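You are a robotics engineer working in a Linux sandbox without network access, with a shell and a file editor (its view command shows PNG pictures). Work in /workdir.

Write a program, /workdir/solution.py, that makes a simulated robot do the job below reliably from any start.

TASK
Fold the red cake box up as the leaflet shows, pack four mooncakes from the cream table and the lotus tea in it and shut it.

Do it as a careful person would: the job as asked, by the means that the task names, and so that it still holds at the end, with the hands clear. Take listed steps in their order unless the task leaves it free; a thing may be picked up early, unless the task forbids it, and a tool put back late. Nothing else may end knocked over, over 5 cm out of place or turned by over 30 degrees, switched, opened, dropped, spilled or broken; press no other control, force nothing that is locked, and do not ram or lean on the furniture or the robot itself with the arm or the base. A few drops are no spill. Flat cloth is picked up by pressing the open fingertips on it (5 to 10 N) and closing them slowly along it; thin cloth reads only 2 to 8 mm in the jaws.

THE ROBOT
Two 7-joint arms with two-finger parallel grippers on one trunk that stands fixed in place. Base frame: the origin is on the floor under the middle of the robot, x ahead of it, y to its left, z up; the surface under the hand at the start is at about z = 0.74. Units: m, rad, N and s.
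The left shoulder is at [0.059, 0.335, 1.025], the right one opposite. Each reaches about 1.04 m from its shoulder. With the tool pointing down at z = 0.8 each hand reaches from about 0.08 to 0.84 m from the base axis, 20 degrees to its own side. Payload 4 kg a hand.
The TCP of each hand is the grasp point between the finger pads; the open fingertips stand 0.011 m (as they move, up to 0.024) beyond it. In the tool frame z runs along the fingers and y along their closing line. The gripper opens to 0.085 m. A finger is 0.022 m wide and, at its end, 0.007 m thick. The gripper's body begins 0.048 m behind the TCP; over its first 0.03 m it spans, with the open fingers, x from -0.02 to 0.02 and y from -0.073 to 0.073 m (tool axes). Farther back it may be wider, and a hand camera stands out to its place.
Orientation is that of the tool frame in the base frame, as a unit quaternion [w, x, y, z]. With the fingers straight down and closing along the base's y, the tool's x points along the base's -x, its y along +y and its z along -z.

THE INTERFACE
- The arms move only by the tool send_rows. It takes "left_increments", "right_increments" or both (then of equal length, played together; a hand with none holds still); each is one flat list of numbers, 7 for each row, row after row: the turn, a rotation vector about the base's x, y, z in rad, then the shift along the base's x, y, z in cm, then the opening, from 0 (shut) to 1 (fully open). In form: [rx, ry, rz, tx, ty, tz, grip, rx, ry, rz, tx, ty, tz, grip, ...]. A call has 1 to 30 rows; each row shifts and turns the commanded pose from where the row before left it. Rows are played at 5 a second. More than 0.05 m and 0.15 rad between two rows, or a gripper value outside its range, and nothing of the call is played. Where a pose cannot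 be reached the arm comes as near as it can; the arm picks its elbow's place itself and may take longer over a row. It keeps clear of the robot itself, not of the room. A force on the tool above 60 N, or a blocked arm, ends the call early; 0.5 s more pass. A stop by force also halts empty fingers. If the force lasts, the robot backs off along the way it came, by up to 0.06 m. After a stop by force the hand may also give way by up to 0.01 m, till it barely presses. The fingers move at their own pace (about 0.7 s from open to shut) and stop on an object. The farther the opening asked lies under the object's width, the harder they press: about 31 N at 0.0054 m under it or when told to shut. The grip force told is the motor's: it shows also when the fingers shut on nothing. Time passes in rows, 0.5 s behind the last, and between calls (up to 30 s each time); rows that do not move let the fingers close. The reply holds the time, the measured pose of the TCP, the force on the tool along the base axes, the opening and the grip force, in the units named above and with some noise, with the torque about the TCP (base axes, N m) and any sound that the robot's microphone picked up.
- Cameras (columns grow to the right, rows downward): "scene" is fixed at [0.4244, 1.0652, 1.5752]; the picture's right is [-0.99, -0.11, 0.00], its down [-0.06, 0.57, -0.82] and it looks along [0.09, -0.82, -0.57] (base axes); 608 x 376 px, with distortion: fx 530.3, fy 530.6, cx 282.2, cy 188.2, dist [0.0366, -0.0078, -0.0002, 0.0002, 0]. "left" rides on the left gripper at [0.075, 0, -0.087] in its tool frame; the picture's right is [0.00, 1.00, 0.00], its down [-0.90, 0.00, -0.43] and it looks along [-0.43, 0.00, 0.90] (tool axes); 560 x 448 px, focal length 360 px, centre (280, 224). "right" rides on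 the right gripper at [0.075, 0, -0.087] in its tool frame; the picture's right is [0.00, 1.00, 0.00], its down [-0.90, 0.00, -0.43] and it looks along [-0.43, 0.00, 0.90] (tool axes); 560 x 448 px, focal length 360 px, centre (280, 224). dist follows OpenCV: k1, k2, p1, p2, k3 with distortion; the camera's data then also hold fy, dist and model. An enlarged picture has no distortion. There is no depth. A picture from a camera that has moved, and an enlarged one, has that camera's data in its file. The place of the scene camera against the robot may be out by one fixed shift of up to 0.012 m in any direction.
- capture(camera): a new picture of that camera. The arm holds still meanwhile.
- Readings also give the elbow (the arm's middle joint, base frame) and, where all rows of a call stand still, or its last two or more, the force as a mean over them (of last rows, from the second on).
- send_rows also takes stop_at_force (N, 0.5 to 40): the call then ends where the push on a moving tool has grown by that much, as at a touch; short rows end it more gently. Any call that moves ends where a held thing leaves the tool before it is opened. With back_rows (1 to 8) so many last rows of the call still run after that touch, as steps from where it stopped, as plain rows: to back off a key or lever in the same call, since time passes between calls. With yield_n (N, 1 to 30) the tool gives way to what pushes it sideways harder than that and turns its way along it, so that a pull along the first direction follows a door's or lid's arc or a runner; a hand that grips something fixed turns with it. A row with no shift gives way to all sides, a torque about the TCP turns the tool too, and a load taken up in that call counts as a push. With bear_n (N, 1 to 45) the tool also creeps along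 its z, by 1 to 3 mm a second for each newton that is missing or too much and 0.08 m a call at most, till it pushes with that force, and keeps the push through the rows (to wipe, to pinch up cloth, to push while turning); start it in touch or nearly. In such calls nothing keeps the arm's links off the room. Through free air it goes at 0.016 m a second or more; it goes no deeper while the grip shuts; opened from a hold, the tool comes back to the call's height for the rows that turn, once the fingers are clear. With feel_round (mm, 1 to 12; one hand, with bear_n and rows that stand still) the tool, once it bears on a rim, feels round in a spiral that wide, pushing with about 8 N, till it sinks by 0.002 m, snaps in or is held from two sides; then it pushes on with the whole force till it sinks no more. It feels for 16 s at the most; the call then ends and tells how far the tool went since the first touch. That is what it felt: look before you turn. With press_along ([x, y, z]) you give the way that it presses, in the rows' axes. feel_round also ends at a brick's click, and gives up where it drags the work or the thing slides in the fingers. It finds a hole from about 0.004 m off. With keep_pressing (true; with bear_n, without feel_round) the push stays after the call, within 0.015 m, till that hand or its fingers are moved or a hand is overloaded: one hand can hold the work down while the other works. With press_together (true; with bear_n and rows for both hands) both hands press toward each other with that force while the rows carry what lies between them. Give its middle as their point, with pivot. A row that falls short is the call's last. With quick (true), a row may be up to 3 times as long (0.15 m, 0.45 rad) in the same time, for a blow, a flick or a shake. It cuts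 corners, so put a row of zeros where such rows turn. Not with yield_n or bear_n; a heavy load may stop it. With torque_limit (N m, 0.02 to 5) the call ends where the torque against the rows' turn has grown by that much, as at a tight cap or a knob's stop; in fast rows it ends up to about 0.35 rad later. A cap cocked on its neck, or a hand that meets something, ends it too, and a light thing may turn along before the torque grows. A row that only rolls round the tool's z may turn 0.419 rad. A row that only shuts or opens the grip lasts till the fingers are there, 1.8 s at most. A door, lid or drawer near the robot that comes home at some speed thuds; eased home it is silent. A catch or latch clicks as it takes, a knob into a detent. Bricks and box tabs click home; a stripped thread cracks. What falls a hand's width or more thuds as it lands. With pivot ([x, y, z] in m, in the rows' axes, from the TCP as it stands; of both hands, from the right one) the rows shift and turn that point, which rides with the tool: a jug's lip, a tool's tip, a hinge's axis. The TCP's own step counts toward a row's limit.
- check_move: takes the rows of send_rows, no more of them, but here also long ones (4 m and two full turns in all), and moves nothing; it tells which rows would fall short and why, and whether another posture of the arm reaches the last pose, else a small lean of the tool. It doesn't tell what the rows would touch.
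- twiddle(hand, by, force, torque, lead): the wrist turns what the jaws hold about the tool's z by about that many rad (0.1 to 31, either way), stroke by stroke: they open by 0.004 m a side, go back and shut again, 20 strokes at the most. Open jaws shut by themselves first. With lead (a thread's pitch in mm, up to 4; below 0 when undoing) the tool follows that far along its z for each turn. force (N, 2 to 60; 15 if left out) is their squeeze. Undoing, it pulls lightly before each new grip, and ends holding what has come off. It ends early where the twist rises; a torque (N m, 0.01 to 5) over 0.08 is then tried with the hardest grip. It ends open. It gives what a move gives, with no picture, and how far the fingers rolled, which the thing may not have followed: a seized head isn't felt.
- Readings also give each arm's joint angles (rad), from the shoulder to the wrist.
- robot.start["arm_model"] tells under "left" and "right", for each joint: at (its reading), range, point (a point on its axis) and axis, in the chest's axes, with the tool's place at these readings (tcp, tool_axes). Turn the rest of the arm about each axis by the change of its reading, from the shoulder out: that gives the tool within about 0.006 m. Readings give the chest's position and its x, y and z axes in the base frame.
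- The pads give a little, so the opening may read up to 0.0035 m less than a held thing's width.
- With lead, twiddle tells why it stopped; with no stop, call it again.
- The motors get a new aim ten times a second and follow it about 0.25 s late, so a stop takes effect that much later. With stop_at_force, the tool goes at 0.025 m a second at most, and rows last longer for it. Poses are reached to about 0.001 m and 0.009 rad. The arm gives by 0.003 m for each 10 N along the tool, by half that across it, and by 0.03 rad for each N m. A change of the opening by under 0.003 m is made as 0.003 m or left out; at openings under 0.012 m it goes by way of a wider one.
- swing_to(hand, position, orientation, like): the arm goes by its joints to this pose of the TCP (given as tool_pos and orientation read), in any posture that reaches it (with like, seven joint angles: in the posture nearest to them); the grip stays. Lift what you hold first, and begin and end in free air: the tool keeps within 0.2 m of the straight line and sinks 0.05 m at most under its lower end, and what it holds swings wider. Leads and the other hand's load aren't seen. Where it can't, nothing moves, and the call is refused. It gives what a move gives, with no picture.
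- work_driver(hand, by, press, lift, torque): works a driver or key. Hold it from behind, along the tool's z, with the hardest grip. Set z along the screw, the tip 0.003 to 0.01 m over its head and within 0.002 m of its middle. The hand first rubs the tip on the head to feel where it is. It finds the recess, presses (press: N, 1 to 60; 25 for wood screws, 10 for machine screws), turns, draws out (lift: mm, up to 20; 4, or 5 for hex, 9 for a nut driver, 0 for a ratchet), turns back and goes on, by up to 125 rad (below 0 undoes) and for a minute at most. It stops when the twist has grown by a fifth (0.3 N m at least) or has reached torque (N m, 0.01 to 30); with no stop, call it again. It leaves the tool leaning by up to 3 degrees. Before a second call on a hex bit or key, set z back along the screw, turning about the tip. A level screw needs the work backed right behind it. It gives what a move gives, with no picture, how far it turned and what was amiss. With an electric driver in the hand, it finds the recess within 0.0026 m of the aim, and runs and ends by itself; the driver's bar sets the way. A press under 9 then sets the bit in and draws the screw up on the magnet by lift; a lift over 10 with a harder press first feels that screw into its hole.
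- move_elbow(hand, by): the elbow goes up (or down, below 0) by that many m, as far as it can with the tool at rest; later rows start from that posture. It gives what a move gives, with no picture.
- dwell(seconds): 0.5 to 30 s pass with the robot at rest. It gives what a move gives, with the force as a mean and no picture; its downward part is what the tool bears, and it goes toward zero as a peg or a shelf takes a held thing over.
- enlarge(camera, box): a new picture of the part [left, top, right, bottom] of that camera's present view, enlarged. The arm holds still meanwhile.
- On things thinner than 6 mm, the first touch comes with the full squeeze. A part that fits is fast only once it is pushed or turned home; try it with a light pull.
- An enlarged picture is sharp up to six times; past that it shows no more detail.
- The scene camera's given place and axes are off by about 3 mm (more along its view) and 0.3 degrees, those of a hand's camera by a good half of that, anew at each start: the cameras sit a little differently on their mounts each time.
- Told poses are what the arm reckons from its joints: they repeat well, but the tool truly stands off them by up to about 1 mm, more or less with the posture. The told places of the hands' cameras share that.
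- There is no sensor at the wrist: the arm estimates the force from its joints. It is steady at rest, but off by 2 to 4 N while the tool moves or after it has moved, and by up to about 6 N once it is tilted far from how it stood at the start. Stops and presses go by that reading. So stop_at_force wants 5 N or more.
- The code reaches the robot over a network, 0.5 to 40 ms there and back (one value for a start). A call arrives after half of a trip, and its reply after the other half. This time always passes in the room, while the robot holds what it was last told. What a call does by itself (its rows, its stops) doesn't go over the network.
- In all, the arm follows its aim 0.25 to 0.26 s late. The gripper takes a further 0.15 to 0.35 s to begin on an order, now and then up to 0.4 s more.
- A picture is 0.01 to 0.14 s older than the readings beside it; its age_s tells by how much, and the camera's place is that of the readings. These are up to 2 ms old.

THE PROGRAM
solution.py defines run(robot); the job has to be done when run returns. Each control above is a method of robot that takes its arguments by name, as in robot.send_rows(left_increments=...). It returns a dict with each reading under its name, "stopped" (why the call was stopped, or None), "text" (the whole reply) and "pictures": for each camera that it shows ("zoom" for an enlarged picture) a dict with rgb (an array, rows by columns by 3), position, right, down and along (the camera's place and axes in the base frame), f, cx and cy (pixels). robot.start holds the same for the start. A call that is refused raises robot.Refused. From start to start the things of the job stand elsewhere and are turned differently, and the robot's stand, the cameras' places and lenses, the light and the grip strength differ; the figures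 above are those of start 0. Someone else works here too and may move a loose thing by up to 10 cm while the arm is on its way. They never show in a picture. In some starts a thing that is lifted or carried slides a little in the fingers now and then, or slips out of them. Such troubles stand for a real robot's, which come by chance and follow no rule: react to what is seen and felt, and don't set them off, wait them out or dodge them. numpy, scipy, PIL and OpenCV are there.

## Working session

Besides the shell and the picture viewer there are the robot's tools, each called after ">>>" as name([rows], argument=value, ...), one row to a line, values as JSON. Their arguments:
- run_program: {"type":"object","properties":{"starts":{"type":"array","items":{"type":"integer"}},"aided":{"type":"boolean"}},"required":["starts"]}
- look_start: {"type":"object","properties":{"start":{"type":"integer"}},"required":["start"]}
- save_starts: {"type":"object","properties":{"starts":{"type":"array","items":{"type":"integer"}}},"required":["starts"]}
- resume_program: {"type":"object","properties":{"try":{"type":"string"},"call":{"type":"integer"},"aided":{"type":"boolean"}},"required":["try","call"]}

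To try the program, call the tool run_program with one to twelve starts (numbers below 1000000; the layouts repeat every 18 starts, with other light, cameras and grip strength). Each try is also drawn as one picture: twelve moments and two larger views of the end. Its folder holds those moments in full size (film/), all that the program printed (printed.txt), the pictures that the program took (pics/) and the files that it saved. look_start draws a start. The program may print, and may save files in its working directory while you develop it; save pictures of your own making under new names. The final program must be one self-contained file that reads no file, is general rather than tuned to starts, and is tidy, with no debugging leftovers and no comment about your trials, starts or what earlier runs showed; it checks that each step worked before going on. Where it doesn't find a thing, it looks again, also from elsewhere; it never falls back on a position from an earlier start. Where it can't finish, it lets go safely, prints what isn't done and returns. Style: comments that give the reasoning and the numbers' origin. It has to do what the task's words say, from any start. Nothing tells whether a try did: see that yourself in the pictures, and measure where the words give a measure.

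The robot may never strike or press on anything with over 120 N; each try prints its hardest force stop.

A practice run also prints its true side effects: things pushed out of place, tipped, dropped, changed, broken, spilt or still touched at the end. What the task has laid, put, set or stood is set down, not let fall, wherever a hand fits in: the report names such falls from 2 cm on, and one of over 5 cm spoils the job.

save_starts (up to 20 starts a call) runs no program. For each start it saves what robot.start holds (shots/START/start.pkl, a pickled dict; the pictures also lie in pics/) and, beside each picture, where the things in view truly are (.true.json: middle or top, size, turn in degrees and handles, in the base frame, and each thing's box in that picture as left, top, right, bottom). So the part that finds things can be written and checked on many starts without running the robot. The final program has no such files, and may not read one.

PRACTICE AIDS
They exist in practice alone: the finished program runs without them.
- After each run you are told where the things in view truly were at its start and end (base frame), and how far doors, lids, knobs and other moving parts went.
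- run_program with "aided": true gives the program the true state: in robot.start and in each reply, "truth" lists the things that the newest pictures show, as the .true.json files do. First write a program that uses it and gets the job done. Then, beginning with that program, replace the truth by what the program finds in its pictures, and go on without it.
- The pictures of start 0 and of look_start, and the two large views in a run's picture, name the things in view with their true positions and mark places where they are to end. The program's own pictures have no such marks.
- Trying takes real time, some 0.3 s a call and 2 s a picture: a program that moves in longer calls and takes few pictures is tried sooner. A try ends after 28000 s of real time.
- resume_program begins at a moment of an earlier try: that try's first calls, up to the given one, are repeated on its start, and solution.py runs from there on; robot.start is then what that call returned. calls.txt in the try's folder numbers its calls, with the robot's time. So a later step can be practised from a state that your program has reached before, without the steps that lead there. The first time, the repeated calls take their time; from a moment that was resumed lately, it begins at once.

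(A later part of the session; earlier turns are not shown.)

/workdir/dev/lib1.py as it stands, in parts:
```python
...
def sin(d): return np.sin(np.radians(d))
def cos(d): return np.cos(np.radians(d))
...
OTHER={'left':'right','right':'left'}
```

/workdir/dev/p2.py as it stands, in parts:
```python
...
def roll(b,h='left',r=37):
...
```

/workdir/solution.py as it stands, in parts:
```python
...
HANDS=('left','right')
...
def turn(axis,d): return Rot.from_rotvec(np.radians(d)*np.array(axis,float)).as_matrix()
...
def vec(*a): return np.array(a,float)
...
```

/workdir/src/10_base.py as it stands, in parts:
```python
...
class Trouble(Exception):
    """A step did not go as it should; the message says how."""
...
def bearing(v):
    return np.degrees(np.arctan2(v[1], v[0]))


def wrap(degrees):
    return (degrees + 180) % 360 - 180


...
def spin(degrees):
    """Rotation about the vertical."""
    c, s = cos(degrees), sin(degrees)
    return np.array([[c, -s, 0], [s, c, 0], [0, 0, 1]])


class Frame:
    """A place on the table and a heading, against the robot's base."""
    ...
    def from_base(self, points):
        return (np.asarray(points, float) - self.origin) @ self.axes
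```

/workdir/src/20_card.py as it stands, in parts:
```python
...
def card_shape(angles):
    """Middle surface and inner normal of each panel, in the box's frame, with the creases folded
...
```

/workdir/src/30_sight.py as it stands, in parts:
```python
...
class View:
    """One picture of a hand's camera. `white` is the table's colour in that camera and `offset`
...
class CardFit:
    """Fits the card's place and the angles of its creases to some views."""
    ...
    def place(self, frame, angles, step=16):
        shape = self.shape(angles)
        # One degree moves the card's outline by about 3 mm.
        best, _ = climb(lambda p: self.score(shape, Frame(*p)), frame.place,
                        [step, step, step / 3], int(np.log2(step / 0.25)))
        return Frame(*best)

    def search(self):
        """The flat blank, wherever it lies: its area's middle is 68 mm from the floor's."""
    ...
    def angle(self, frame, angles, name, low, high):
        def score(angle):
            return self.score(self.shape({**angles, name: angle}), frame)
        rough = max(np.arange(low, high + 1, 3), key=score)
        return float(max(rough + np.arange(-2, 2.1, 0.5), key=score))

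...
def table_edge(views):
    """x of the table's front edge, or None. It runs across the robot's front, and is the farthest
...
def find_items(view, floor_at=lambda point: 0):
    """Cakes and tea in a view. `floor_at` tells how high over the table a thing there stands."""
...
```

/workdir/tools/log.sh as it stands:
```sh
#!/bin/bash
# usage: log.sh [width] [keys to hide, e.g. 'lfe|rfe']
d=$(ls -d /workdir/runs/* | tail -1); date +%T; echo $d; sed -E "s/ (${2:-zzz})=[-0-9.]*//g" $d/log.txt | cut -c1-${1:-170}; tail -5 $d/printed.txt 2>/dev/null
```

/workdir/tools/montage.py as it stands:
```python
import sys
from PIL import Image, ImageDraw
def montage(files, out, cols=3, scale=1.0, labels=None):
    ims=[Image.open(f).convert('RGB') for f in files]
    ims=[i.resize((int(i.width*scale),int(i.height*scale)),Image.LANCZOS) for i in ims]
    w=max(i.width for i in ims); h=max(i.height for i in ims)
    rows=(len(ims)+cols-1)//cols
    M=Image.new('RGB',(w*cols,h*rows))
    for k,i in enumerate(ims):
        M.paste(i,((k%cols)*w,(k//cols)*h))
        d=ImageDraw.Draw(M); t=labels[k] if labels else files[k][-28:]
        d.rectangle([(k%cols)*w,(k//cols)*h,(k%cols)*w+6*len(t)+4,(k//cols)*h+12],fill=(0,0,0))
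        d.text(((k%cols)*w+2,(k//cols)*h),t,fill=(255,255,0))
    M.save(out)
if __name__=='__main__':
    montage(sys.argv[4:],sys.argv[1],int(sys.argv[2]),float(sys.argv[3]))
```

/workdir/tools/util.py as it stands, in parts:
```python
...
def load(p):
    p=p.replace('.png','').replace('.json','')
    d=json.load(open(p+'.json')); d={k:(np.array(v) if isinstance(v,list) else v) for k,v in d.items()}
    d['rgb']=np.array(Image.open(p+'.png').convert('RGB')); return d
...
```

```bash
cd /workdir; cat > src/40_arms.py <<'E'
# ------------------------------------------------------------------------------------------------
# Moving. A pose is (x, y, z, yaw, lean x, lean y, gap): the point between the fingertips, the turn
# about the vertical, how far and which way the wrist leans out from over the tips, and the jaws'
# opening. With yaw 0 the jaws close along y and the camera is on the robot's side of the hand.

SHOULDER = {"left": vec(59, 335, 1025), "right": vec(59, -335, 1025)}
WRIST = 309.0           # behind the TCP, and
ARM = 738.0             # the most from shoulder to wrist, less a reserve: both from arm_model
OPEN = 85.0
FINGER = 11.0           # half the fingers' width, where they end square
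ROUND = 3.5             # across their thickness they end round, with this radius


def tool(yaw, lean=(0, 0)):
    return turn((-lean[1], lean[0], 0), 1) @ spin(yaw) @ np.diag([-1.0, 1.0, -1.0])


def pose(at, yaw, lean=(0, 0), gap=0.0, by=(0, 0, 0)):
    """The pose that puts the point `by` (tool axes, from between the tips) at `at`."""
    return np.r_[np.asarray(at, float) - tool(yaw, lean) @ by, yaw, lean, gap]


def moved(p, x=0, y=0, z=0, gap=None):
    return np.r_[p[:3] + (x, y, z), p[3:6], p[6] if gap is None else gap]


def finger_length(gap):
    """The fingers swing on links, so the tips stand 11 (open) to 24 (shut) beyond the TCP."""
    return np.sqrt(57.5 ** 2 - (gap / 2 - 5.5) ** 2) - 33


def tcp(p):
    axes = tool(p[3], p[4:6])
    return p[:3] - axes[:, 2] * finger_length(p[6]), axes


def within_reach(hand, p):
    """The base-frame pose, leant toward the shoulder as far as the arm needs to get there."""
    p = p.copy()
    for _ in range(4):
        point, axes = tcp(p)
        arm = point - WRIST * axes[:, 2] - SHOULDER[hand]
        excess = np.linalg.norm(arm) - ARM
        if excess > 0:
            p[4:6] -= arm[:2] / np.linalg.norm(arm[:2]) * np.degrees(excess / WRIST)
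    return p


class Arms:
    """Moves the hands through poses given in `frame`, and tells their readings in it."""

    def __init__(self, robot):
        self.robot, self.state, self.frame = robot, robot.start, Frame()
        self.clicks = 0
        self.aim = {}                              # the commanded poses, in the base frame
        for hand in HANDS:
            self.take_aim(hand, 135 * SIDE[hand], np.clip(self.gap(hand), 0, OPEN))

    def call(self, control, **arguments):
        try:
            self.state = getattr(self.robot, control)(**arguments)
        except self.robot.Refused as refusal:
            raise Trouble(f"{control} was refused: {refusal}") from refusal
        self.clicks += sum(line.count("click") for line in self.state["text"].splitlines()
                           if line.startswith("heard"))

    def wait(self, seconds):
        self.call("dwell", seconds=seconds)

    def gap(self, hand):
        return self.state[hand + "_finger_gap"] * 1000

    def squeeze(self, hand):
        return self.state[hand + "_finger_force"]

    def force(self, hand):
        return np.array(self.state[hand + "_force"]) @ self.frame.axes

    def measured(self, hand, gap):
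        w, x, y, z = self.state[hand + "_orientation"]
        axes = Rotation.from_quat([x, y, z, w]).as_matrix()
        point = np.array(self.state[hand + "_tool_pos"]) * 1000
        return point + axes[:, 2] * finger_length(gap), axes

    def tip(self, hand, by=(0, 0, 0)):
        """Where a point of the fingers is. The arm is springy, so under load this is not the aim."""
        point, axes = self.measured(hand, self.gap(hand))
        return self.frame.from_base(point + axes @ by)

    def take_aim(self, hand, yaw_near, gap):
        """Makes the measured pose the commanded one, as the robot does after a stop."""
        point, axes = self.measured(hand, gap)
        back = -axes[:, 2]
        lean = back[:2] / np.sinc(np.arccos(min(back[2], 1)) / np.pi) * 180 / np.pi
        yaw = bearing(turn((lean[1], -lean[0], 0), 1) @ -axes[:, 0])
        self.aim[hand] = np.r_[point, yaw_near + wrap(yaw - yaw_near), lean, gap]

    def to_base(self, p):
        f = self.frame
        return np.r_[f.to_base(p[:3]), p[3] + f.heading, f.axes[:2, :2] @ p[4:6], p[6]]

    def now(self, hand):
        f, p = self.frame, self.aim[hand]
        return np.r_[f.from_base(p[:3]), p[3] - f.heading, p[4:6] @ f.axes[:2, :2], p[6]]

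    def rows(self, paths, step, degrees):
        """The hands' paths cut into rows of at most so many mm and degrees, played together."""
        count = max(len(path) for path in paths.values())
        paths = {hand: np.array([self.aim[hand]] + path + path[-1:] * (count - len(path)))
                 for hand, path in paths.items()}
        rows = {hand: [] for hand in paths}
        for k in range(count):
            legs = [path[k + 1] - path[k] for path in paths.values()]
            cuts = max(max(np.linalg.norm(leg[:3]) / step,
                           (abs(leg[3]) + np.hypot(*leg[4:6])) / degrees) for leg in legs)
            cuts = max(int(np.ceil(cuts - 1e-6)), 1)
            for (hand, path), leg in zip(paths.items(), legs):
                rows[hand] += [within_reach(hand, path[k] + leg * (j + 1) / cuts)
                               for j in range(cuts)]
        return rows

    def increments(self, hand, rows):
        numbers = []
        for p in rows:
            (start, start_axes), (end, end_axes) = tcp(self.aim[hand]), tcp(p)
            numbers += [*Rotation.from_matrix(end_axes @ start_axes.T).as_rotvec(),
                        *(end - start) / 10, np.clip(p[6] / OPEN, 0, 1)]
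            self.aim[hand] = p
        return [float(n) for n in numbers]

    def go(self, paths, step=35, degrees=7.5, carrying=False, **options):
        """Takes the hands through their lists of poses. Raises Trouble where the robot stops."""
        rows = self.rows({hand: [within_reach(hand, self.to_base(p)) for p in path]
                          for hand, path in paths.items()}, step, degrees)
        for _ in range(12):
            left_over = len(next(iter(rows.values())))
            if left_over == 0:
                return
            count = int(np.ceil(left_over / np.ceil(left_over / 30)))
            self.call("send_rows", **options,
                      **{hand + "_increments": self.increments(hand, path[:count])
                         for hand, path in rows.items()})
            why = self.state["stopped"]
            if not why and "out of reach" not in self.state["text"]:
                rows = {hand: path[count:] for hand, path in rows.items()}
                continue
            row = re.search(r"row (\d+)", why or self.state["text"])
            row = min(int(row[1]), count) - 1 if row else count - 1
            rest = {hand: rows[hand][row:] if hand in rows else [self.aim[hand]] for hand in HANDS}
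            for hand in HANDS if why else rows:
                self.take_aim(hand, rest[hand][0][3], rest[hand][0][6])
            if carrying or "held thing left" not in (why or ""):
                raise Trouble(why or "a pose was out of reach")
            # Card that slides off a finger counts as a lost load. That stop takes the pressure
            # off both hands, so both go on to their aims.
            rows = self.rows(rest, step, degrees)
        raise Trouble("the move was stopped again and again")

    def move(self, hand, *path, **options):
        self.go({hand: list(path)}, **options)

    def lift(self, hand, height):
        p = self.now(hand)
        return moved(p, z=max(height - p[2], 0))

    def come_down(self, hand, p, height=70):
        """Goes over to a pose in free air at this height or above, and down to it by feel."""
        above = moved(p, z=max(height - p[2], 0))
        self.move(hand, self.lift(hand, height), above)
        # Increments add up, so an error that a stop left behind would stay. Here it is taken out.
        if np.linalg.norm(self.tip(hand) - above[:3]) > 1.5:
            self.take_aim(hand, self.aim[hand][3], p[6])
            self.move(hand, above)
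        self.move(hand, p, stop_at_force=10)

    def press(self, hand, at, newtons, yaw, lean=(0, 0)):
        """Presses straight down with the shut fingers' lowest point."""
        axes = tool(yaw, lean)
        lowest = vec(-FINGER * np.sign(axes[2, 0]) * (abs(axes[2, 0]) > 0.1), 0, 0)
        p = pose(at, yaw, lean, by=lowest)
        self.come_down(hand, moved(p, z=8), max(70, at[2] + 20))
        free = self.force(hand)
        aim = moved(p, z=-0.3 * newtons)
        self.move(hand, p, aim, step=4)
        # The arm gives about 0.65 mm per N, and pushes sideways as it does; both are corrected.
        for _ in range(4):
            missing = UP * newtons - (self.force(hand) - free)
            if np.abs(missing).max() < 3.5:
                break
            aim = moved(aim, *np.clip(-missing * (0.4, 0.4, 0.65), -12, 12))
            self.move(hand, aim, step=5)
        return p


E
cat > src/50_job.py <<'E'
# ------------------------------------------------------------------------------------------------
# Keeping track of the box.

# The arms' joints with the hands over the table and the elbows up and out, as they mostly start.
EASY_JOINTS = {"left": [-0.18, 0.47, -0.70, 1.45, 0.31, 1.33, 2.60],
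               "right": [-0.43, 0.60, -0.95, 1.46, 0.49, 1.33, 2.58]}
# Between steps each hand waits over its half of the card. Leaning 15 degrees away from its camera,
# it sees 300 of the card's length past its fingers and 650 across; together they see all of it.
WATCH = {"left": pose((0, 70, 295), 90, (0, 15)), "right": pose((0, -240, 295), -90, (0, -15))}


class Job:
    """The robot, and what is known of the box: its frame and the angles of its creases."""

    def __init__(self, robot):
        self.robot, self.arms = robot, Arms(robot)
        self.white = dict.fromkeys(HANDS)
        self.offset = dict.fromkeys(HANDS, (0, 0))
        self.angles = dict.fromkeys(PANELS, 0.0)
        self.edge = None
        self.items = []                  # cakes and tea as last seen
        self.pinned = None               # the hand that holds the card down, its pose and its tip

    def view(self, hand):
        picture = self.robot.capture(camera=hand)["pictures"][hand]
        view = View(picture, self.white[hand], self.offset[hand])
        self.white[hand] = view.white
        return view

    def stand_back(self):
        """Both hands go straight up, clear of the walls, and on to where they watch."""
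        arms = self.arms
        self.pinned = None
        for hand in HANDS:
            if arms.now(hand)[2] < 100:
                arms.move(hand, arms.lift(hand, 100), step=25)
        arms.go({hand: [WATCH[hand]] for hand in HANDS})

    def look(self, unknown):
        """Finds the box again, and the angles of the creases in `unknown` within their ranges."""
        self.stand_back()
        for again in (False, True):
            views = [self.view(hand) for hand in HANDS]
            fit, frame = CardFit(views), self.arms.frame
            for step in (16, 2):
                for name, (low, high) in unknown.items():
                    self.angles[name] = fit.angle(frame, self.angles, name, low, high)
                frame = fit.place(frame, self.angles, step)
            shift = frame.place - self.arms.frame.place
            self.arms.frame = frame
            # Far from where it was expected, the box was seen only in part.
            if again or (np.hypot(*shift[:2]) < 40 and abs(shift[2]) < 10):
                break
            self.stand_back()
        for name, (low, high) in unknown.items():
            self.angles[name] = fit.angle(frame, self.angles, name, low, high)
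        self.views = views

    def pin(self, hand, at, newtons, yaw, lean):
        """Holds the card down. It slides on the table under 0.4 of the force that it is held with."""
        p = self.arms.press(hand, at, newtons, yaw, lean)
        self.pinned = hand, p, self.arms.frame.to_base(self.arms.tip(hand))

    def follow_pin(self):
        """The pinning finger goes along with the card, and so tells how far that has slid."""
        hand, p, before = self.pinned
        now = self.arms.frame.to_base(self.arms.tip(hand))
        self.arms.frame = Frame(*self.arms.frame.place + np.r_[(now - before)[:2], 0])
        self.pinned = hand, p, now

    def unpin(self):
        hand, p, _ = self.pinned
        self.arms.move(hand, moved(p, z=2), moved(p, z=max(100 - p[2], 30)))
        self.pinned = None


def find_blank(job):
    """Looks the table over from high up: for its edge, the blank, and what lies about."""
    arms = job.arms
    for hand in HANDS:
        joints = np.array(arms.state[hand + "_joint angles"])
        if np.abs(joints - EASY_JOINTS[hand])[:6].max() > 1:
            arms.call("swing_to", hand=hand, position=[0.45, 0.25 * SIDE[hand], 1.1],
                      orientation=[0, 0, 1, 0], like=EASY_JOINTS[hand])
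            arms.take_aim(hand, 0, arms.aim[hand][6])
    views = []
    for x, lean in ((420, 0), (620, -20)):
        arms.go({hand: [pose((x, 240 * SIDE[hand], 370), 0, (lean, 0))] for hand in HANDS})
        views += [job.view(hand) for hand in HANDS]
    job.edge = table_edge(views[:2])
    for view in views:
        note_items(job, view)
    arms.frame = CardFit(views[:2]).search()


def note_items(job, view):
    for item in find_items(view):
        job.items = [old for old in job.items if np.linalg.norm(old.at - item.at) > 35] + [item]


def work_area():
    """Outline of the blank with the places where a finger comes down beside it, as points."""
    outlines = [points[:, :2] for points, _ in card_shape({}).values()]
    edges = [np.linspace(a, b, 6) for o in outlines for a, b in zip(o, np.roll(o, 1, axis=0))]
    landings = [(sx * x, y) for sx in (1, -1) for x, y in ((190, 15), (178, -225))]
    return np.vstack(edges), np.array(landings + [(0, 222), (0, -373)])


def choose_place(job):
    """Where the blank is best worked on: square to the robot, as near as the table's edge leaves
    room for a finger, and clear of the cakes there and on the way."""
    outline, landings = work_area()
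    things = np.array([[*item.at, TABLE] for item in job.items]).reshape(-1, 3)
    start = job.arms.frame.place

    def room(points, place):
        local = Frame(*place).from_base(things)[:, None, :2]
        return np.linalg.norm(local - points, axis=2).min(initial=100) - 30

    def merit(place):
        way = min(room(outline, start + (place - start) * k / 4) for k in (1, 2, 3, 4))
        # The far side is in easy reach of both hands with the floor's middle near y = 40.
        return (min(way, 12) + 2 * min(room(landings, place), 12)
                - 0.2 * (place[0] - job.edge) - 0.05 * abs(place[1] - 40))

    return Frame(*max((vec(job.edge + x, y, 0) for x in (170, 180, 190, 200)
                       for y in range(-60, 171, 10)), key=merit))


def slide(job, goal):
    """Slides the card with one finger on its floor and one on its lid; they grip far better than
    the table does."""
    arms = job.arms
    for hand, y in (("left", 50), ("right", -230)):
        arms.press(hand, (0, y, CARD), 9, 90 * SIDE[hand], (0, 12 * SIDE[hand]))
    start, held = arms.frame, {hand: arms.now(hand) for hand in HANDS}
    paths = {hand: [] for hand in HANDS}
    for share in np.linspace(0, 1, 7)[1:]:
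        arms.frame = Frame(*start.place + (goal.place - start.place) * share)
        for hand in HANDS:
            paths[hand].append(arms.to_base(held[hand]))
    arms.frame = Frame()
    try:
        arms.go({hand: [moved(p, z=-TABLE) for p in path] for hand, path in paths.items()}, step=12)
    finally:
        arms.frame = goal


def calibrate(job):
    """Each camera sits 2 mm or so off its told place. That error turns with the hand, so it follows
    from where the blank seems to lie in two views with the hand turned between them."""
    arms = job.arms
    for hand, first in zip(HANDS, job.views):
        y = WATCH[hand][1] - 25 * SIDE[hand]
        arms.move(hand, pose((-10, y, 295), 180 * SIDE[hand], (-15, 0)))
        views = first, job.view(hand)
        arms.move(hand, WATCH[hand])
        seen = [CardFit([view]).place(arms.frame, {}, 4).to_base((0, y, 0))[:2] for view in views]
        turned = (views[0].axes[:2, :2] - views[1].axes[:2, :2]).T
        job.offset[hand] = np.clip(np.linalg.solve(turned, seen[1] - seen[0]), -5, 5)


def lay_out(job):
    find_blank(job)
    job.look({})
    job.goal = choose_place(job)
    for _ in range(3):
        off = job.arms.frame.place - job.goal.place
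        if np.hypot(*off[:2]) < 10 and abs(off[2]) < 3:
            break
        slide(job, job.goal)
        job.look({})
    calibrate(job)
    job.look({})


E
cat > dev/hook.py <<'E'
import builtins, time
_log=open('log.txt','w')
def print(*a): builtins.print(*a,file=_log,flush=True)
np.set_printoptions(precision=1,suppress=True,linewidth=200)
class Proxy:
    def __init__(s,robot,n=0): s._r=robot; s.n=n; s.T={}; s.start=robot.start; s.Refused=robot.Refused; s.pics=0; s.clock=0
    def __getattr__(s,name):
        f=getattr(s._r,name)
        def g(**k):
            r=f(**k); s.n+=1; s.clock=r.get('clock',s.clock)
            if name=='capture':
                s.pics+=1
                for t in r.get('truth',[]):
                    if t['name'].startswith('red cake box'): s.T[t['name'].replace('red cake box ','').replace('left','far').replace('right','near').replace('lid wing','wing').replace('lid flap','flap')]=t
                s.things=[t for t in r.get('truth',[]) if t['name'] in('mooncake','lotus tea')]
            x=[l for l in r['text'].split('\n') if l.strip() and not l.startswith(('left_','right_','chest','clock')) and 'joints allow' not in l and 'stops so far' not in l]
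            if name!='capture' and (x or r['stopped']): print('   !! #%d t=%.1f'%(s.n,s.clock),str(x or r['stopped'])[:230])
            return r
        return g
def short(n): return ''.join(w[0] for w in n.split())
def report(job,names=(),tag='look'):
    R=job.robot; b=R.T.get('red cake box'); s='%s #%d t=%.0f p%d %s'%(tag,R.n,R.clock,R.pics,job.arms.frame.place)
    if b: s+=' err%s'%(job.arms.frame.place-vec(b['centre'][0]*1000,b['centre'][1]*1000,wrap(b['yaw']-180)))
    for n in PANELS:
        t=R.T.get(n,{}).get('now')
        if n in names: s+=' %s=%.0f/%s'%(short(n),job.angles[n],'%.0f'%t if t is not None else '?')
        elif t is not None and abs(t-job.angles[n])>4: s+=' (%s %.0f)'%(short(n),t)
    print(s)
    if b: builtins.print(repr(dict(n=R.n,pics=R.pics,place=job.arms.frame.place.tolist(),angles=dict(job.angles),box=[b['centre'],b['yaw']],true={n:t.get('now') for n,t in R.T.items()},names=list(names),white={h:np.array(job.white[h]).tolist() for h in HANDS},offset={h:np.array(job.offset[h]).tolist() for h in HANDS})),file=open('looks.txt','a'))
_look=Job.look
def look(job,unknown,*a,**k):
    job.robot.T={}; r=_look(job,unknown,*a,**k); report(job,unknown); return r
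Job.look=look
def say(job,t='',hs=HANDS):
    a=job.arms
    print('  %-7s #%d'%(t,job.robot.n),*['%s %s F%s g%.1f/%.0f'%(h[0],a.tip(h),a.force(h),a.gap(h),a.squeeze(h)) for h in ([hs] if isinstance(hs,str) else hs)])
def peek(job,t=''):
    R=job.robot; R.T={}; R.capture(camera='scene'); report(job,(),'  peek '+t)
def dump(job,name):
    st=dict(n=job.robot.n,place=job.arms.frame.place.tolist(),aim={h:job.arms.aim[h].tolist() for h in HANDS},white={h:np.array(job.white[h]).tolist() for h in HANDS},offset={h:np.array(job.offset[h]).tolist() for h in HANDS},angles={k:float(v) for k,v in job.angles.items()},edge=float(job.edge),goal=job.goal.place.tolist(),items=[(i.kind,i.at.tolist(),float(i.heading),i.size,float(i.match)) for i in job.items])
    builtins.print(name,repr(st),file=open('states.txt','a')); print('== %s #%d t=%.0f real %.0f'%(name,job.robot.n,job.robot.clock,time.time()-T0))
def restore(robot,st):
    job=Job(Proxy(robot,st['n'])); job.arms.frame=Frame(*st['place']); job.arms.aim={h:np.array(v) for h,v in st['aim'].items()}
    job.white={h:np.array(v) for h,v in st['white'].items()}; job.offset=st['offset']; job.angles=st['angles']; job.edge=st['edge']; job.goal=Frame(*st['goal'])
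    job.items=[Item(k,np.array(a),h,s,m) for k,a,h,s,m in st['items']]; return job
T0=time.time()
E
cat > tools/build.py <<'E'
"""build.py main.py [run state] -> solution.py with dev hook"""
import sys,glob
s=''.join(open(f).read() for f in sorted(glob.glob('/workdir/src/*.py')))
if len(sys.argv)>1:
    s+=open('/workdir/dev/hook.py').read(); st=None
    if len(sys.argv)>2:
        st=[l.split(' ',1)[1] for l in open(glob.glob(f'/workdir/runs/{sys.argv[2]}*/states.txt')[0]) if l.split()[0]==sys.argv[3]][-1]
        print('resume at call',eval(st)['n'])
    s+=f'STATE={st}\n'+open(sys.argv[1]).read()
open('/workdir/solution.py','w').write(s); compile(s,'s','exec')
E
cat > /tmp/t3.py <<'E'
import glob,pickle,types,time
exec(''.join(open(f).read() for f in sorted(glob.glob('/workdir/src/*.py'))))
np.set_printoptions(precision=0,suppress=True)
L=pickle.load(open('/tmp/lay.pkl','rb'))
for k,l in L.items():
  for e in ([l['edge']] if l['edge'] else {9:[320],11:[320,370],12:[320,370],14:[320],16:[320,370],17:[320,370]}[k]):
    j=types.SimpleNamespace(edge=e,arms=types.SimpleNamespace(frame=Frame(*l['box'])),items=[Item('c',vec(*c[:2]),0,0,0) for c in l['cakes']+l['tea']])
    t0=time.time(); g=choose_place(j); o,la=work_area(); th=np.array([[*i.at,740] for i in j.items])
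    r=lambda P,f:np.linalg.norm(f.from_base(th)[:,None,:2]-P,axis=2).min()-26
    print(k,e,np.array(l['box']),g.place,'outline %.0f land %.0f way %.0f'%(r(o,g),r(la,g),min(r(o,Frame(*(np.array(l['box'])*(1-s)+s*g.place))) for s in np.linspace(0,1,10))),'%.1fs'%(time.time()-t0))
E
python3 /tmp/t3.py; python3 - <<'E'
import pickle,numpy as np
m=pickle.load(open('/workdir/shots/0/start.pkl','rb'))['arm_model']['left']
P=np.array(m['point'])*1000; print(np.linalg.norm(P[3]-P[1]),np.linalg.norm(P[5]-P[3]),np.linalg.norm(np.array(m['tcp'])*1000-P[5]))
E
```

```text
0 318.5 [470. -36.  -2.] [488. -30.   0.] outline 16 land 22 way 16 0.0s
1 315.5 [528.  14. -31.] [486.  70.   0.] outline 18 land 25 way 18 0.0s
2 319.5 [515.  61. -22.] [490.  60.   0.] outline 16 land 30 way 16 0.0s
3 319.5 [489.  15.  21.] [490.  40.   0.] outline 50 land 21 way 28 0.0s
4 368.5 [594.  80. -32.] [538. 110.   0.] outline 18 land 54 way 18 0.0s
5 419.5 [583.  47.  -5.] [590.  60.   0.] outline 24 land 51 way 20 0.0s
6 367.5 [602.  75.  -7.] [538.  40.   0.] outline 47 land 20 way 23 0.0s
7 417.5 [641. 130. -14.] [588. 140.   0.] outline 50 land 23 way 37 0.0s
8 321.5 [483. 101. -36.] [492. 120.   0.] outline 17 land 76 way 17 0.0s
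9 320 [546.  74. -23.] [490.  90.   0.] outline 45 land 21 way 33 0.0s
10 369.5 [572.  63.  13.] [540. 130.   0.] outline 20 land 95 way 0 0.0s
11 320 [522.  49.   3.] [490.  40.   0.] outline 39 land 45 way 30 0.0s
11 370 [522.  49.   3.] [540.  30.   0.] outline 49 land 16 way 30 0.0s
12 320 [616.  74.  11.] [490.  50.   0.] outline 24 land 22 way 24 0.0s
12 370 [616.  74.  11.] [540.  50.   0.] outline 21 land 30 way 21 0.0s
13 321.5 [607.  79. -16.] [492.  60.   0.] outline 25 land 47 way 18 0.0s
14 320 [541. 159. -13.] [490.  50.   0.] outline 20 land 38 way 20 0.0s
15 323.5 [485.  26. -13.] [494.  70.   0.] outline 32 land 13 way 32 0.0s
16 320 [526. -33.   3.] [490.  20.   0.] outline 24 land 38 way 24 0.0s
16 370 [526. -33.   3.] [540. -10.   0.] outline 30 land 20 way 27 0.0s
17 320 [560. 101.  -2.] [490.  40.   0.] outline 70 land 52 way 14 0.0s
17 370 [560. 101.  -2.] [540.  40.   0.] outline 62 land 26 way 14 0.0s
420.8239655723043 314.45352597800513 309.5002584813137
```

```bash
cd /workdir; sed -i 's/^ARM = 738.0 /ARM = 724.0 /' src/40_arms.py; cat > src/60_fold.py <<'E'
# ------------------------------------------------------------------------------------------------
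# Folding. A crease springs back: held for some seconds at an angle, it keeps 0.68 of what lay over
# 16 degrees. So each panel is bent well past its place, and further if it then falls short.

KEEPS = 0.68
HOLD = 7.0                    # s


def ray(angle):
    return vec(cos(angle), sin(angle))


def behind(angle):
    """In a crease's plane, the normal of the outer face of a panel that stands at this angle."""
    return vec(sin(angle), -cos(angle))


HINGE = vec(0, CARD / 2)


class Crease:
    """The upright plane across a crease on the table, in (u outward, z up), and a hand in it."""

    def __init__(self, arms, name, hand, yaw, through=(0, 0), lean=(0, 0)):
        self.arms, self.hand, self.yaw, self.lean = arms, hand, yaw, lean
        self.out, through = PANELS[name].out, vec(*through, 0)
        self.origin = through + self.out * ((PANELS[name].hinge - through) @ self.out)
        # The shut fingers' square corner that faces the crease. Where they lean along the crease,
        # one of the round tips stands a little lower than their middle.
        self.inner = vec(-FINGER * np.sign(tool(yaw)[:, 0] @ self.out), 0, 0)
        self.sag = ROUND * (1 - cos(np.hypot(*lean)) + sin(np.hypot(*lean)))

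    def point(self, uz):
        return self.origin + self.out * uz[0] + UP * uz[1]

    def flat(self, vector):
        return vec(vector @ self.out, vector[2])

    def corner(self, uz):
        """The pose with the inner corner of the upright, shut fingers there."""
        return pose(self.point(uz) + UP * self.sag, self.yaw, self.lean, by=self.inner)

    def corner_now(self):
        return self.flat(self.arms.tip(self.hand, self.inner) - self.origin) - (0, self.sag)

    def tips(self, uz, lean, gap):
        """With the jaws closing across the crease: the pose that has the point between the
        middles of the two round tips there, and leans outward by `lean`."""
        return pose(self.point(uz), self.yaw, self.out[:2] * lean, gap, by=(0, 0, -ROUND))

    def tips_now(self):
        half = self.arms.gap(self.hand) / 2 + ROUND
        return [self.flat(self.arms.tip(self.hand, (0, y, -ROUND)) - self.origin)
                for y in (-half, half)]

    def move(self, *path, **options):
        self.arms.move(self.hand, *path, **options)


def bite(job, crease, edge, newtons):
    """Card lies too flat for a finger to get under it. So the finger stands on the table and
    presses its square corner on the cut edge, which then rises with it by friction. Returns how
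    far the aim lies past the edge."""
    arms, hand = job.arms, crease.hand
    arms.come_down(hand, crease.corner((edge + 7, 8)))
    free = arms.force(hand)
    aim = vec(edge - 0.4 * newtons, -2)
    crease.move(crease.corner((edge + 7, -2)), crease.corner((edge + 6, -2)), crease.corner(aim),
                step=4)
    for _ in range(5):
        push, load = crease.flat(arms.force(hand) - free)
        missing = newtons - (push - 0.4 * max(load, 0))
        if missing < 2:
            break
        aim -= min(0.6 * missing, 5), np.clip(0.4 * (3 - load), -2, 2)
        crease.move(crease.corner(aim), step=3)
    felt = crease.corner_now()
    print('   bite', aim, felt, push, load, arms.tip(OTHER[hand]), arms.force(OTHER[hand]))
    if missing > 5 or abs(felt[0] - edge) > 9 or felt[1] > 2.5:
        raise Trouble("the finger did not find the card's edge")
    # The edge tells where the crease is better than the pictures did; the pad sinks in by 0.5.
    job.follow_pin()
    felt = crease.corner_now()
    arms.frame = Frame(*arms.frame.to_base(crease.out * (felt[0] + 0.5 - edge))[:2],
                       arms.frame.heading)
    return felt[0] - crease.flat(arms.now(hand)[:3] - crease.origin)[0] + FINGER


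def stand_up(job, crease, angle, length, newtons):
    """Takes a panel that stands at `angle` to upright. The finger ends 12 under its edge."""
    if angle < 25:
        past = bite(job, crease, length * cos(angle), newtons)
        angle = 0
    else:
        past = 12
        job.arms.come_down(crease.hand, crease.corner(length * ray(angle) + (10, -12)), length + 25)
    angles = np.append(np.arange(angle + 6, 90, 6), 95)
    radii = length - np.interp(angles, (50, 90), (past, 12))
    crease.move(*[crease.corner(HINGE + r * ray(a)) for r, a in zip(radii, angles)], step=6)
    job.follow_pin()


def bend_over(job, crease, length, over):
    """Bends an upright panel on to the angle `over`, holds it there and lets it come back."""
    radius = length - 12

    def against(angle):
        return crease.corner(HINGE + radius * ray(angle) + CARD / 2 * behind(angle))

    # The arm's give costs about 7 degrees; where the finger truly is tells the panel's angle.
    aim = over + 4
    crease.move(*map(against, np.linspace(100, aim, 8)), step=6)
    for _ in range(3):
        job.follow_pin()
        at = crease.corner_now() - HINGE
        angle = bearing(at) + np.degrees(np.arcsin(CARD / 2 / np.linalg.norm(at)))
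        print('   over', over, 'aim %.0f is %.1f' % (aim, angle), at, job.arms.force(crease.hand), job.arms.frame.place)
        if abs(over - angle) > 25:
            raise Trouble("the panel did not give way")
        if angle > over - 1.5:
            break
        aim += over - angle + 1
        crease.move(against(aim), step=4)
    peek(job)
    job.arms.wait(HOLD)
    rest = KEEPS * (over - 16) - 18
    crease.move(*map(against, np.linspace(over - 15, rest, 6)), moved(against(rest), z=45), step=15)


def pin_flat(job, hand, at):
    """42 N against a bite of 15; the robot stops at 60. The hand leans out of the other's way."""
    job.pin(hand, (*at, CARD), 42, 270 * SIDE[hand], (0, 25 * SIDE[hand]))


def fold_panel(job, name, over):
    """A side wall, a wing or the flap. The working hand's camera faces the robot, so that it
    stays clear of the leaflet."""
    out = PANELS[name].out
    if name.endswith("side"):
        crease = Crease(job.arms, name, "left", 0, (0, 15), (0, 15))
        pin_flat(job, "right", (-50 * out[0], -12))
    elif name.endswith("wing"):
        crease = Crease(job.arms, name, "right", 0, (0, -225), (0, -10))
        pin_flat(job, "left", (-50 * out[0], -200))
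    else:
        crease = Crease(job.arms, name, "right", -270)
        pin_flat(job, "left", (0, -200))
    stand_up(job, crease, job.angles[name], PANELS[name].length, 15)
    bend_over(job, crease, PANELS[name].length, over)


def fold_ear(job, name, over):
    """An ear stands upright on its side wall, so a finger sweeps it round from behind."""
    arms, (side, end, _) = job.arms, name.split()
    sx, sy = PANELS[side + " side"].out[0], PANELS[name].out[1]
    if end == "front":
        hand = "left"
        job.pin("right", (0, -55, CARD), 25, -270, (0, -25))
    else:
        hand = "right"
        pin_front_wall(job, 20)
    hinge = vec(sx * (HALF_X + 25 * cos(job.angles[side + " side"])), PANELS[name].hinge[1], 22)

    def against(angle):
        along, back = vec(-sx * sin(angle), sy * cos(angle), 0), vec(sx * cos(angle), sy * sin(angle), 0)
        thickness = np.abs(back) @ (13, FINGER, 0)
        return pose(hinge + 40 * along + (thickness + CARD / 2) * back, 270 * SIDE[hand])

    first = job.angles[name] - 25
    arms.come_down(hand, against(first))
    arms.move(hand, *map(against, np.linspace(first + 10, over, 18)), step=10)
    say(job, 'ear'); peek(job)
    arms.wait(HOLD - 2)
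    arms.move(hand, *map(against, over - vec(15, 30, 45, 60, 75)), moved(against(over - 75), z=55),
              step=15)


def pin_front_wall(job, newtons):
    job.pin("left", (0, HALF_Y - WALL_TOP / 2, WALL + CARD), newtons, 180, (0, 8))


def crease_front(job):
    """Stands the front wall up against the ears, and creases the inner wall over its top."""
    crease = Crease(job.arms, "front wall", "left", 270)
    pin_flat(job, "right", (0, -55))
    # The strip is 100 long and jointed: it needs less lift than a side, and could buckle.
    stand_up(job, crease, job.angles["front wall"], 100, 8)
    say(job, 'up'); peek(job)

    def on_inner_wall(angle):
        """34 from its root, the aim 5 beyond its face; `angle` counts from upright."""
        root = HINGE + (-2, WALL) + WALL_TOP * ray(90 + angle)
        return crease.corner(root + 34 * ray(90 + angle) - 3.5 * behind(90 + angle))

    crease.move(*map(on_inner_wall, (15, 30, 45, 60, 75, 82)), step=6)
    say(job, 'bent'); peek(job)
    job.arms.wait(HOLD - 2)
    off = on_inner_wall(50)
    crease.move(on_inner_wall(70), off, moved(off, y=25, z=8), moved(off, y=55, z=15),
                moved(off, y=85, z=15), moved(off, y=85, z=45), step=14)


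def roll_front(job):
    """One open finger holds the front wall upright while the other takes the inner wall over and
    down. Then the jaws shut on both walls, which brings the tabs over their slots."""
    arms = job.arms
    crease = Crease(arms, "front wall", "left", 180)
    pin_flat(job, "right", (0, -55))

    def astride(wall, inner):
        """Both tips on the card, with the front wall at `wall` and the inner wall bent by `inner`."""
        clear = ROUND + CARD / 2
        root = HINGE + WALL * ray(wall) + WALL_TOP * ray(wall + min(inner - 12, 90))
        upper = root + 37 * ray(wall + inner) + clear * behind(wall + inner)
        lower = HINGE + min(35, upper[1] - HINGE[1]) * ray(wall) + clear * behind(wall)
        lean, span = 180 - bearing(upper - lower) % 360, np.linalg.norm(upper - lower)
        if lean > 55:                              # any flatter, and the hand meets the table
            lean, span = 55, 55
        middle = upper + ray(-lean) * span / 2 - 3 * ray(90 - lean)
        return crease.tips(middle, lean, span - 2 * ROUND)

    first = astride(35, 40)
    arms.come_down("left", moved(first, y=12), 110)
    crease.move(first, *[astride(*w) for w in ((50, 45), (70, 48), (84, 52), (85, 60), (86, 70),
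                                               (87, 80), (88, 90))], step=5, degrees=4)
    say(job, 'roll1'); peek(job)
    job.follow_pin()
    crease.move(*[astride(90, inner) for inner in range(100, 151, 10)], step=5, degrees=4)
    say(job, 'roll2'); peek(job)
    # The inner wall's edge drags over the floor. Pulling outward helps the jaws past that, and
    # they then read the two walls' 10 mm.
    for u in range(-8, 25, 4):
        job.follow_pin()
        crease.move(*[crease.tips((u, 13.5), 0, 0)] * 3)
        say(job, 'push%d' % u)
        if arms.gap("left") < 11.5:
            break
    job.follow_pin()
    off = crease.tips((-3, 17), 0, 30)
    crease.move(off, off, off, moved(off, z=70))


E
cat > dev/m1.py <<'E'
def run(robot):
    job=Job(Proxy(robot))
    try:
        lay_out(job); print('edge',job.edge,'goal',job.goal.place,job.offset,[(i.kind[0],i.at) for i in job.items]); dump(job,'laid')
        for n in ('far side','near side'):
            fold_panel(job,n,141); job.look({n:(-5,130)})
        dump(job,'sides')
        for n in ('far front ear','near front ear'):
            job.look({n:(-60,130)}) if 0 else None
            fold_ear(job,n,158); job.look({n:(-60,130),n.split()[0]+' side':(60,110)})
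        dump(job,'ears')
        crease_front(job); job.look({'front wall':(0,100),'wall top':(0,100)}); dump(job,'creased')
        roll_front(job); job.angles.update({'front wall':90,'wall top':90,'inner wall':90}); job.look({'far side':(70,100),'near side':(70,100)}); dump(job,'rolled')
        pin_front_wall(job,30); say(job,'seat'); job.look({}); print('clicks',job.arms.clicks); dump(job,'seated')
    except Trouble as e:
        print('TROUBLE',e); say(job); peek(job)
E
python3 tools/build.py dev/m1.py
```

```text
(no output)
```

>>> run_program(starts=[1], aided=true)

```text
start 1: the program ran to its end; ended at 382 s after 194 calls; force stops 0; side effects: none; picture: runs/044_start1/film.png
truly, at the start (base frame, m): red cake box middle [0.528, 0.014, 0.741], turned 149.0 degrees; mooncake middle [0.499, 0.341, 0.753], turned -63.0 degrees; red cake box inside top [0.528, 0.013, 0.743], turned 149.0 degrees; mooncake middle [0.562, -0.398, 0.753], turned -17.0 degrees; mooncake middle [0.403, 0.312, 0.753], turned -74.0 degrees; mooncake middle [0.728, -0.348, 0.753], turned 50.0 degrees; lotus tea middle [0.668, -0.224, 0.754], turned 149.0 degrees; red cake box left lid wing middle [0.52, -0.236, 0.741], turned to 0.0 degrees (shut 90.0, open 0.0); red cake box lid middle [0.418, -0.171, 0.741], turned to 0.0 degrees (shut 90.0, open 0.0); red cake box right front ear middle [0.474, 0.178, 0.741], turned to -0.0 degrees (shut 90.0, open 0.0); red cake box left back ear middle [0.584, -0.147, 0.741], turned to 0.0 degrees (shut 90.0, open 0.0); red cake box lid flap middle [0.366, -0.258, 0.741], turned to 0.0 degrees (shut 90.0, open 0.0); red cake box wall top middle [0.599, 0.133, 0.741], turned to -0.0 degrees (shut 90.0, open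 0.0); red cake box inner wall middle [0.613, 0.156, 0.741], turned to -0.0 degrees (shut 90.0, open 0.0); red cake box front wall middle [0.585, 0.11, 0.741], turned to -0.0 degrees (shut 90.0, open 0.0); red cake box back wall middle [0.472, -0.081, 0.741], turned to -0.0 degrees (shut 90.0, open 0.0)
truly, at the end (base frame, m): red cake box middle [0.491, 0.032, 0.742], turned 174.0 degrees; mooncake middle [0.499, 0.341, 0.753], turned -63.0 degrees; red cake box inside top [0.491, 0.03, 0.743], turned 174.0 degrees; mooncake middle [0.562, -0.398, 0.753], turned -17.0 degrees; mooncake middle [0.403, 0.312, 0.753], turned -74.0 degrees; mooncake middle [0.728, -0.348, 0.753], turned 50.0 degrees; lotus tea middle [0.668, -0.224, 0.754], turned 149.0 degrees; red cake box lid middle [0.47, -0.183, 0.741], turned to 0.0 degrees (shut 90.0, open 0.0); red cake box front wall middle [0.502, 0.142, 0.742], turned to 0.0 degrees (shut 90.0, open 0.0); red cake box wall top middle [0.505, 0.169, 0.742], turned to 0.5 degrees (shut 90.0, open 0.0); red cake box lid flap middle [0.46, -0.284, 0.742], turned to 0.0 degrees (shut 90.0, open 0.0); red cake box inner wall middle [0.508, 0.196, 0.742], turned to 0.7 degrees (shut 90.0, open 0.0); red cake box right lid wing middle [0.35, -0.175, 0.742], turned to 0.1 degrees (shut 90.0, open 0.0); red cake box left lid wing middle [0.59, -0.199, 0.742], turned to 0.1 degrees (shut 90.0, open 0.0); red cake box right front ear middle [0.373, 0.157, 0.743], turned to 0.0 degrees (shut 90.0, open 0.0); red cake box back wall middle [0.48, -0.078, 0.742], turned to -0.0 degrees (shut 90.0, open 0.0)
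truly, parts that move: red cake box left lid wing turns from 90 (shut) to 0 (open) degrees: 0 at the start, 0 to 0.1 on the way, 0.1 at the end; red cake box lid turns from 90 (shut) to 0 (open) degrees: 0 at the start, 0 to 0 on the way, 0 at the end; red cake box right front ear turns from 90 (shut) to 0 (open) degrees: -0 at the start, -0 to -0 on the way, 0 at the end; red cake box left back ear turns from 90 (shut) to 0 (open) degrees: 0 at the start, 0 to 0 on the way, 0 at the end; red cake box lid flap turns from 90 (shut) to 0 (open) degrees: 0 at the start, 0 to 0 on the way, 0 at the end; red cake box wall top turns from 90 (shut) to 0 (open) degrees: -0 at the start, -0 to 0.5 on the way, 0.5 at the end; red cake box inner wall turns from 90 (shut) to 0 (open) degrees: -0 at the start, -0 to 0.7 on the way, 0.7 at the end; red cake box front wall turns from 90 (shut) to 0 (open) degrees: -0 at the start, -0 to -0 on the way, 0 at the end
```

```bash
cd /workdir; tools/log.sh 260
```

```text
01:17:30
/workdir/runs/044_start1
look #9 t=9 p6 [525.   16.  -30.3] err[-3.   2.   0.7]
look #26 t=32 p10 [508.   44.5 -11.2] err[-3.  -0.5 -0.2]
look #39 t=52 p12 [505.5  48.   -6.6] err[-2.5  0.   0.4]
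look #56 t=76 p14 [503.2  49.   -5.3] err[-2.8  0.   0.7]
look #65 t=92 p18 [504.5  50.5  -5.5] err[-1.5  1.5  0.5]
edge 314.5 goal [484.5  50.    0. ] {'left': array([-1.5,  2.8]), 'right': array([ 0.7, -0.9])} [('c', array([496. , 346.6])), ('c', array([398.6, 316.1])), ('c', array([ 564.1, -396.8])), ('c', array([ 730.5, -347. ])), ('t', array([ 670.7, -221.7]))]
== laid #65 t=92 real 185
   bite [41. -2.] [49.4  0.8] 15.124831321167164 -1.1 [-50.4  -1.9   6.9] [-1.9 -0.5 41. ]
   over 141 aim 145 is 145.5 [-27.7  20.9] [-0.1  1.5  2.3] [506.8  50.5  -5.5]
  peek  #78 t=121 p19 [506.8  50.5  -5.5] err[ 1.8  0.5 -0.5] (fs 5)
look #85 t=139 p21 [501.8  48.   -5.2] err[-0.2  2.  -0.2] fs=4/?
   bite [36.4 -0.5] [46.5 -0.5] 16.404873462385474 7.200000000000001 [51.2 -0.5  7.2] [-2.1 -0.1 39.8]
   over 141 aim 145 is 145.2 [-27.4  20.8] [-2.3  2.5  3.4] [502.8  47.5  -5.2]
  peek  #98 t=168 p22 [502.8  47.5  -5.2] err[-1.2  0.5 -0.2] (ns 4)
look #105 t=186 p24 [497.3  41.8  -5.5] err[-0.7  0.8  0.5] ns=26/?
== sides #105 t=186 real 347
  ear     #116 l [99.9 52.1 22.3] F[-2.7  2.   0.6] g0.0/28 r [  0.1 -45.3   7.1] F[-2.6 -0.1 27. ] g0.0/29
  peek  #117 t=212 p25 [497.3  41.8  -5.5] err[-1.7  0.8  0.5] (ns 4)
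look #124 t=228 p27 [496.3  39.3  -5.5] err[-0.7  0.3  0.5] fs=58/? ffe=-14/0
  ear     #133 l [-97.5  52.2  22.2] F[0.5 2.8 1. ] g0.0/28 r [  0.1 -45.5   7.1] F[-1.9 -1.6 25.2] g0.0/28
  peek  #134 t=254 p28 [496.3  39.3  -5.5] err[-0.7  0.3  0.5] (fs 5) (ns 4)
look #141 t=270 p30 [494.3  38.8  -5.4] err[-1.7  1.8  0.6] (ffe 0) ns=58/? nfe=-10/0
== ears #141 t=270 real 504
   bite [95.3 -2.9] [99.5 -0.5] 7.338636279415027 3.1 [ -0.8 -45.2   7. ] [-3.5 -1.4 39.7]
  up      #152 l [ 1.3 89.1 90.8] F[-0.6  2.7 -1.5] g0.0/29 r [ -0.8 -45.2   7. ] F[-3.4 -1.4 39.6] g0.0/28
  peek  #153 t=302 p31 [494.5  38.8  -5.4] err[-2.5  0.8  0.6] (fs 5) (ns 4)
  bent    #154 l [ 1.3 54.2 52.9] F[-0.8  1.2  1.6] g0.0/28 r [ -0.8 -45.2   7. ] F[-3.4 -1.5 39.7] g0.0/28
  peek  #155 t=304 p32 [494.5  38.8  -5.4] err[-2.5  0.8  0.6] (fs 5) (ns 4) (nfe 0)
look #161 t=320 p34 [491.5  35.5  -5.3] err[-2.5  1.5  0.7] fw=2/0 wt=-2/0 (ffe 0) (nfe 0)
== creased #161 t=320 real 603
  roll1   #172 l [ 1.3 66.8 39.6] F[-0.3  1.7  1.4] g45.5/0 r [ -0.  -44.5   7.1] F[-3.5 -0.4 39.4] g0.0/28
  peek  #173 t=350 p35 [491.5  35.5  -5.3] err[-2.5  0.5  0.7] (fs 5) (ns 4) (nfe 0)
  roll2   #174 l [ 1.  73.9 12.8] F[-2.3  0.1  1.6] g26.8/0 r [ -0.  -44.5   7. ] F[-3.4 -0.3 39.9] g0.0/28
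  peek  #175 t=354 p36 [491.6  35.5  -5.3] err[-2.4  0.5  0.7] (fs 5) (ffe 0) (ns 4) (nfe 0)
  push-8  #176 l [ 0.2 78.5  9.5] F[-0.3 -0.1  0.4] g0.0/30 r [ -0.1 -44.5   7. ] F[-3.3 -0.4 39.9] g0.0/28
look #182 t=365 p38 [488.7  34.5  -5.3] err[-2.3  3.5  0.7] (fw 0) (wt 0) (iw 1) fs=68/? (ffe 0) ns=68/? (nfe 0)
== rolled #182 t=365 real 679
  seat    #190 l [ 1.3 83.2  2.5] F[-5.2  1.3 15.6] g0.0/28 r [   1.4 -238.6  295.5] F[-0.5  0.9  0.3] g0.0/30
look #194 t=382 p40 [489.7  35.   -5.3] err[-1.3  3.   0.7] (fw 0) (wt 0) (iw 1) (nfe 0)
clicks 0
== seated #194 t=382 real 704
```

```bash
cd /workdir; ls runs/044_start1/pics/*.png | wc -l; f=($(ls runs/044_start1/pics/*.png)); python3 tools/montage.py view/a.png 3 0.9 ${f[7]} ${f[8]} ${f[21]} ${f[22]} ${f[23]} ${f[24]}; awk '{if(NR>1)printf "%s:%.1f%s ", $1,$2-p,substr($4,1,1); p=$2}' runs/044_start1/calls.txt | cut -c1-1300
```

```text
43
2:0.1c 3:0.0c 4:1.9s 5:0.0c 6:0.1c 7:5.2s 8:0.0c 9:0.1c 10:2.2s 11:2.8s 12:1.1s 13:0.8s 14:2.2s 15:2.8s 16:1.2s 17:0.7s 18:3.0s 19:1.7s 20:1.5s 21:1.9s 22:0.0c 23:0.0c 24:1.1s 25:0.0c 26:0.1c 27:2.3s 28:2.8s 29:1.2s 30:2.2s 31:2.8s 32:1.2s 33:0.7s 34:1.8s 35:2.1s 36:1.5s 37:1.8s 38:0.0c 39:0.1c 40:3.0s 41:2.8s 42:1.1s 43:0.7s 44:2.2s 45:0.7s 46:2.8s 47:1.1s 48:0.7s 49:0.8s 50:0.7s 51:1.8s 52:2.3s 53:1.5s 54:1.7s 55:0.0c 56:0.1c 57:3.5s 58:0.0c 59:3.5s 60:3.8s 61:0.0c 62:3.6s 63:0.8s 64:0.0c 65:0.0c 66:6.1s 67:0.7s 68:2.7s 69:1.7s 70:1.1s 71:0.8s 72:0.7s 73:4.1s 74:3.7s 75:1.9s 76:3.9s 77:2.1s 78:0.1c 79:7.5d 80:2.3s 81:0.8s 82:1.5s 83:5.9s 84:0.0c 85:0.0c 86:6.5s 87:2.6s 88:1.8s 89:1.1s 90:0.9s 91:0.7s 92:3.3s 93:3.0s 94:1.9s 95:0.9s 96:3.7s 97:2.2s 98:0.0c 99:7.5d 100:2.3s 101:0.8s 102:1.5s 103:5.7s 104:0.0c 105:0.1c 106:6.3s 107:0.7s 108:2.7s 109:1.3s 110:0.9s 111:0.8s 112:0.7s 113:5.9s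 114:0.7s 115:2.5s 116:4.1s 117:0.0c 118:5.6d 119:2.3s 120:0.7s 121:1.5s 122:5.9s 123:0.0c 124:0.1c 125:6.4s 126:2.7s 127:1.4s 128:0.9s 129:0.7s 130:5.9s 131:0.8s 132:2.4s 133:4.1s 134:0.0c 135:5.6d 136:2.3s 137:0.7s 138:1.5s 139:5.8s 140:0.0c 141:0.0c 142:6.6s 143:2.7s 144:1.8s 145:1.1s 146:0.7s 147:6.1s 148:3.0s 149:1.9s 150:0.8s 151:3.7s 152:3.7s 153:0.0c 154:2.8s 155:0.0c 156:5.5d 157:3.4s 15
```

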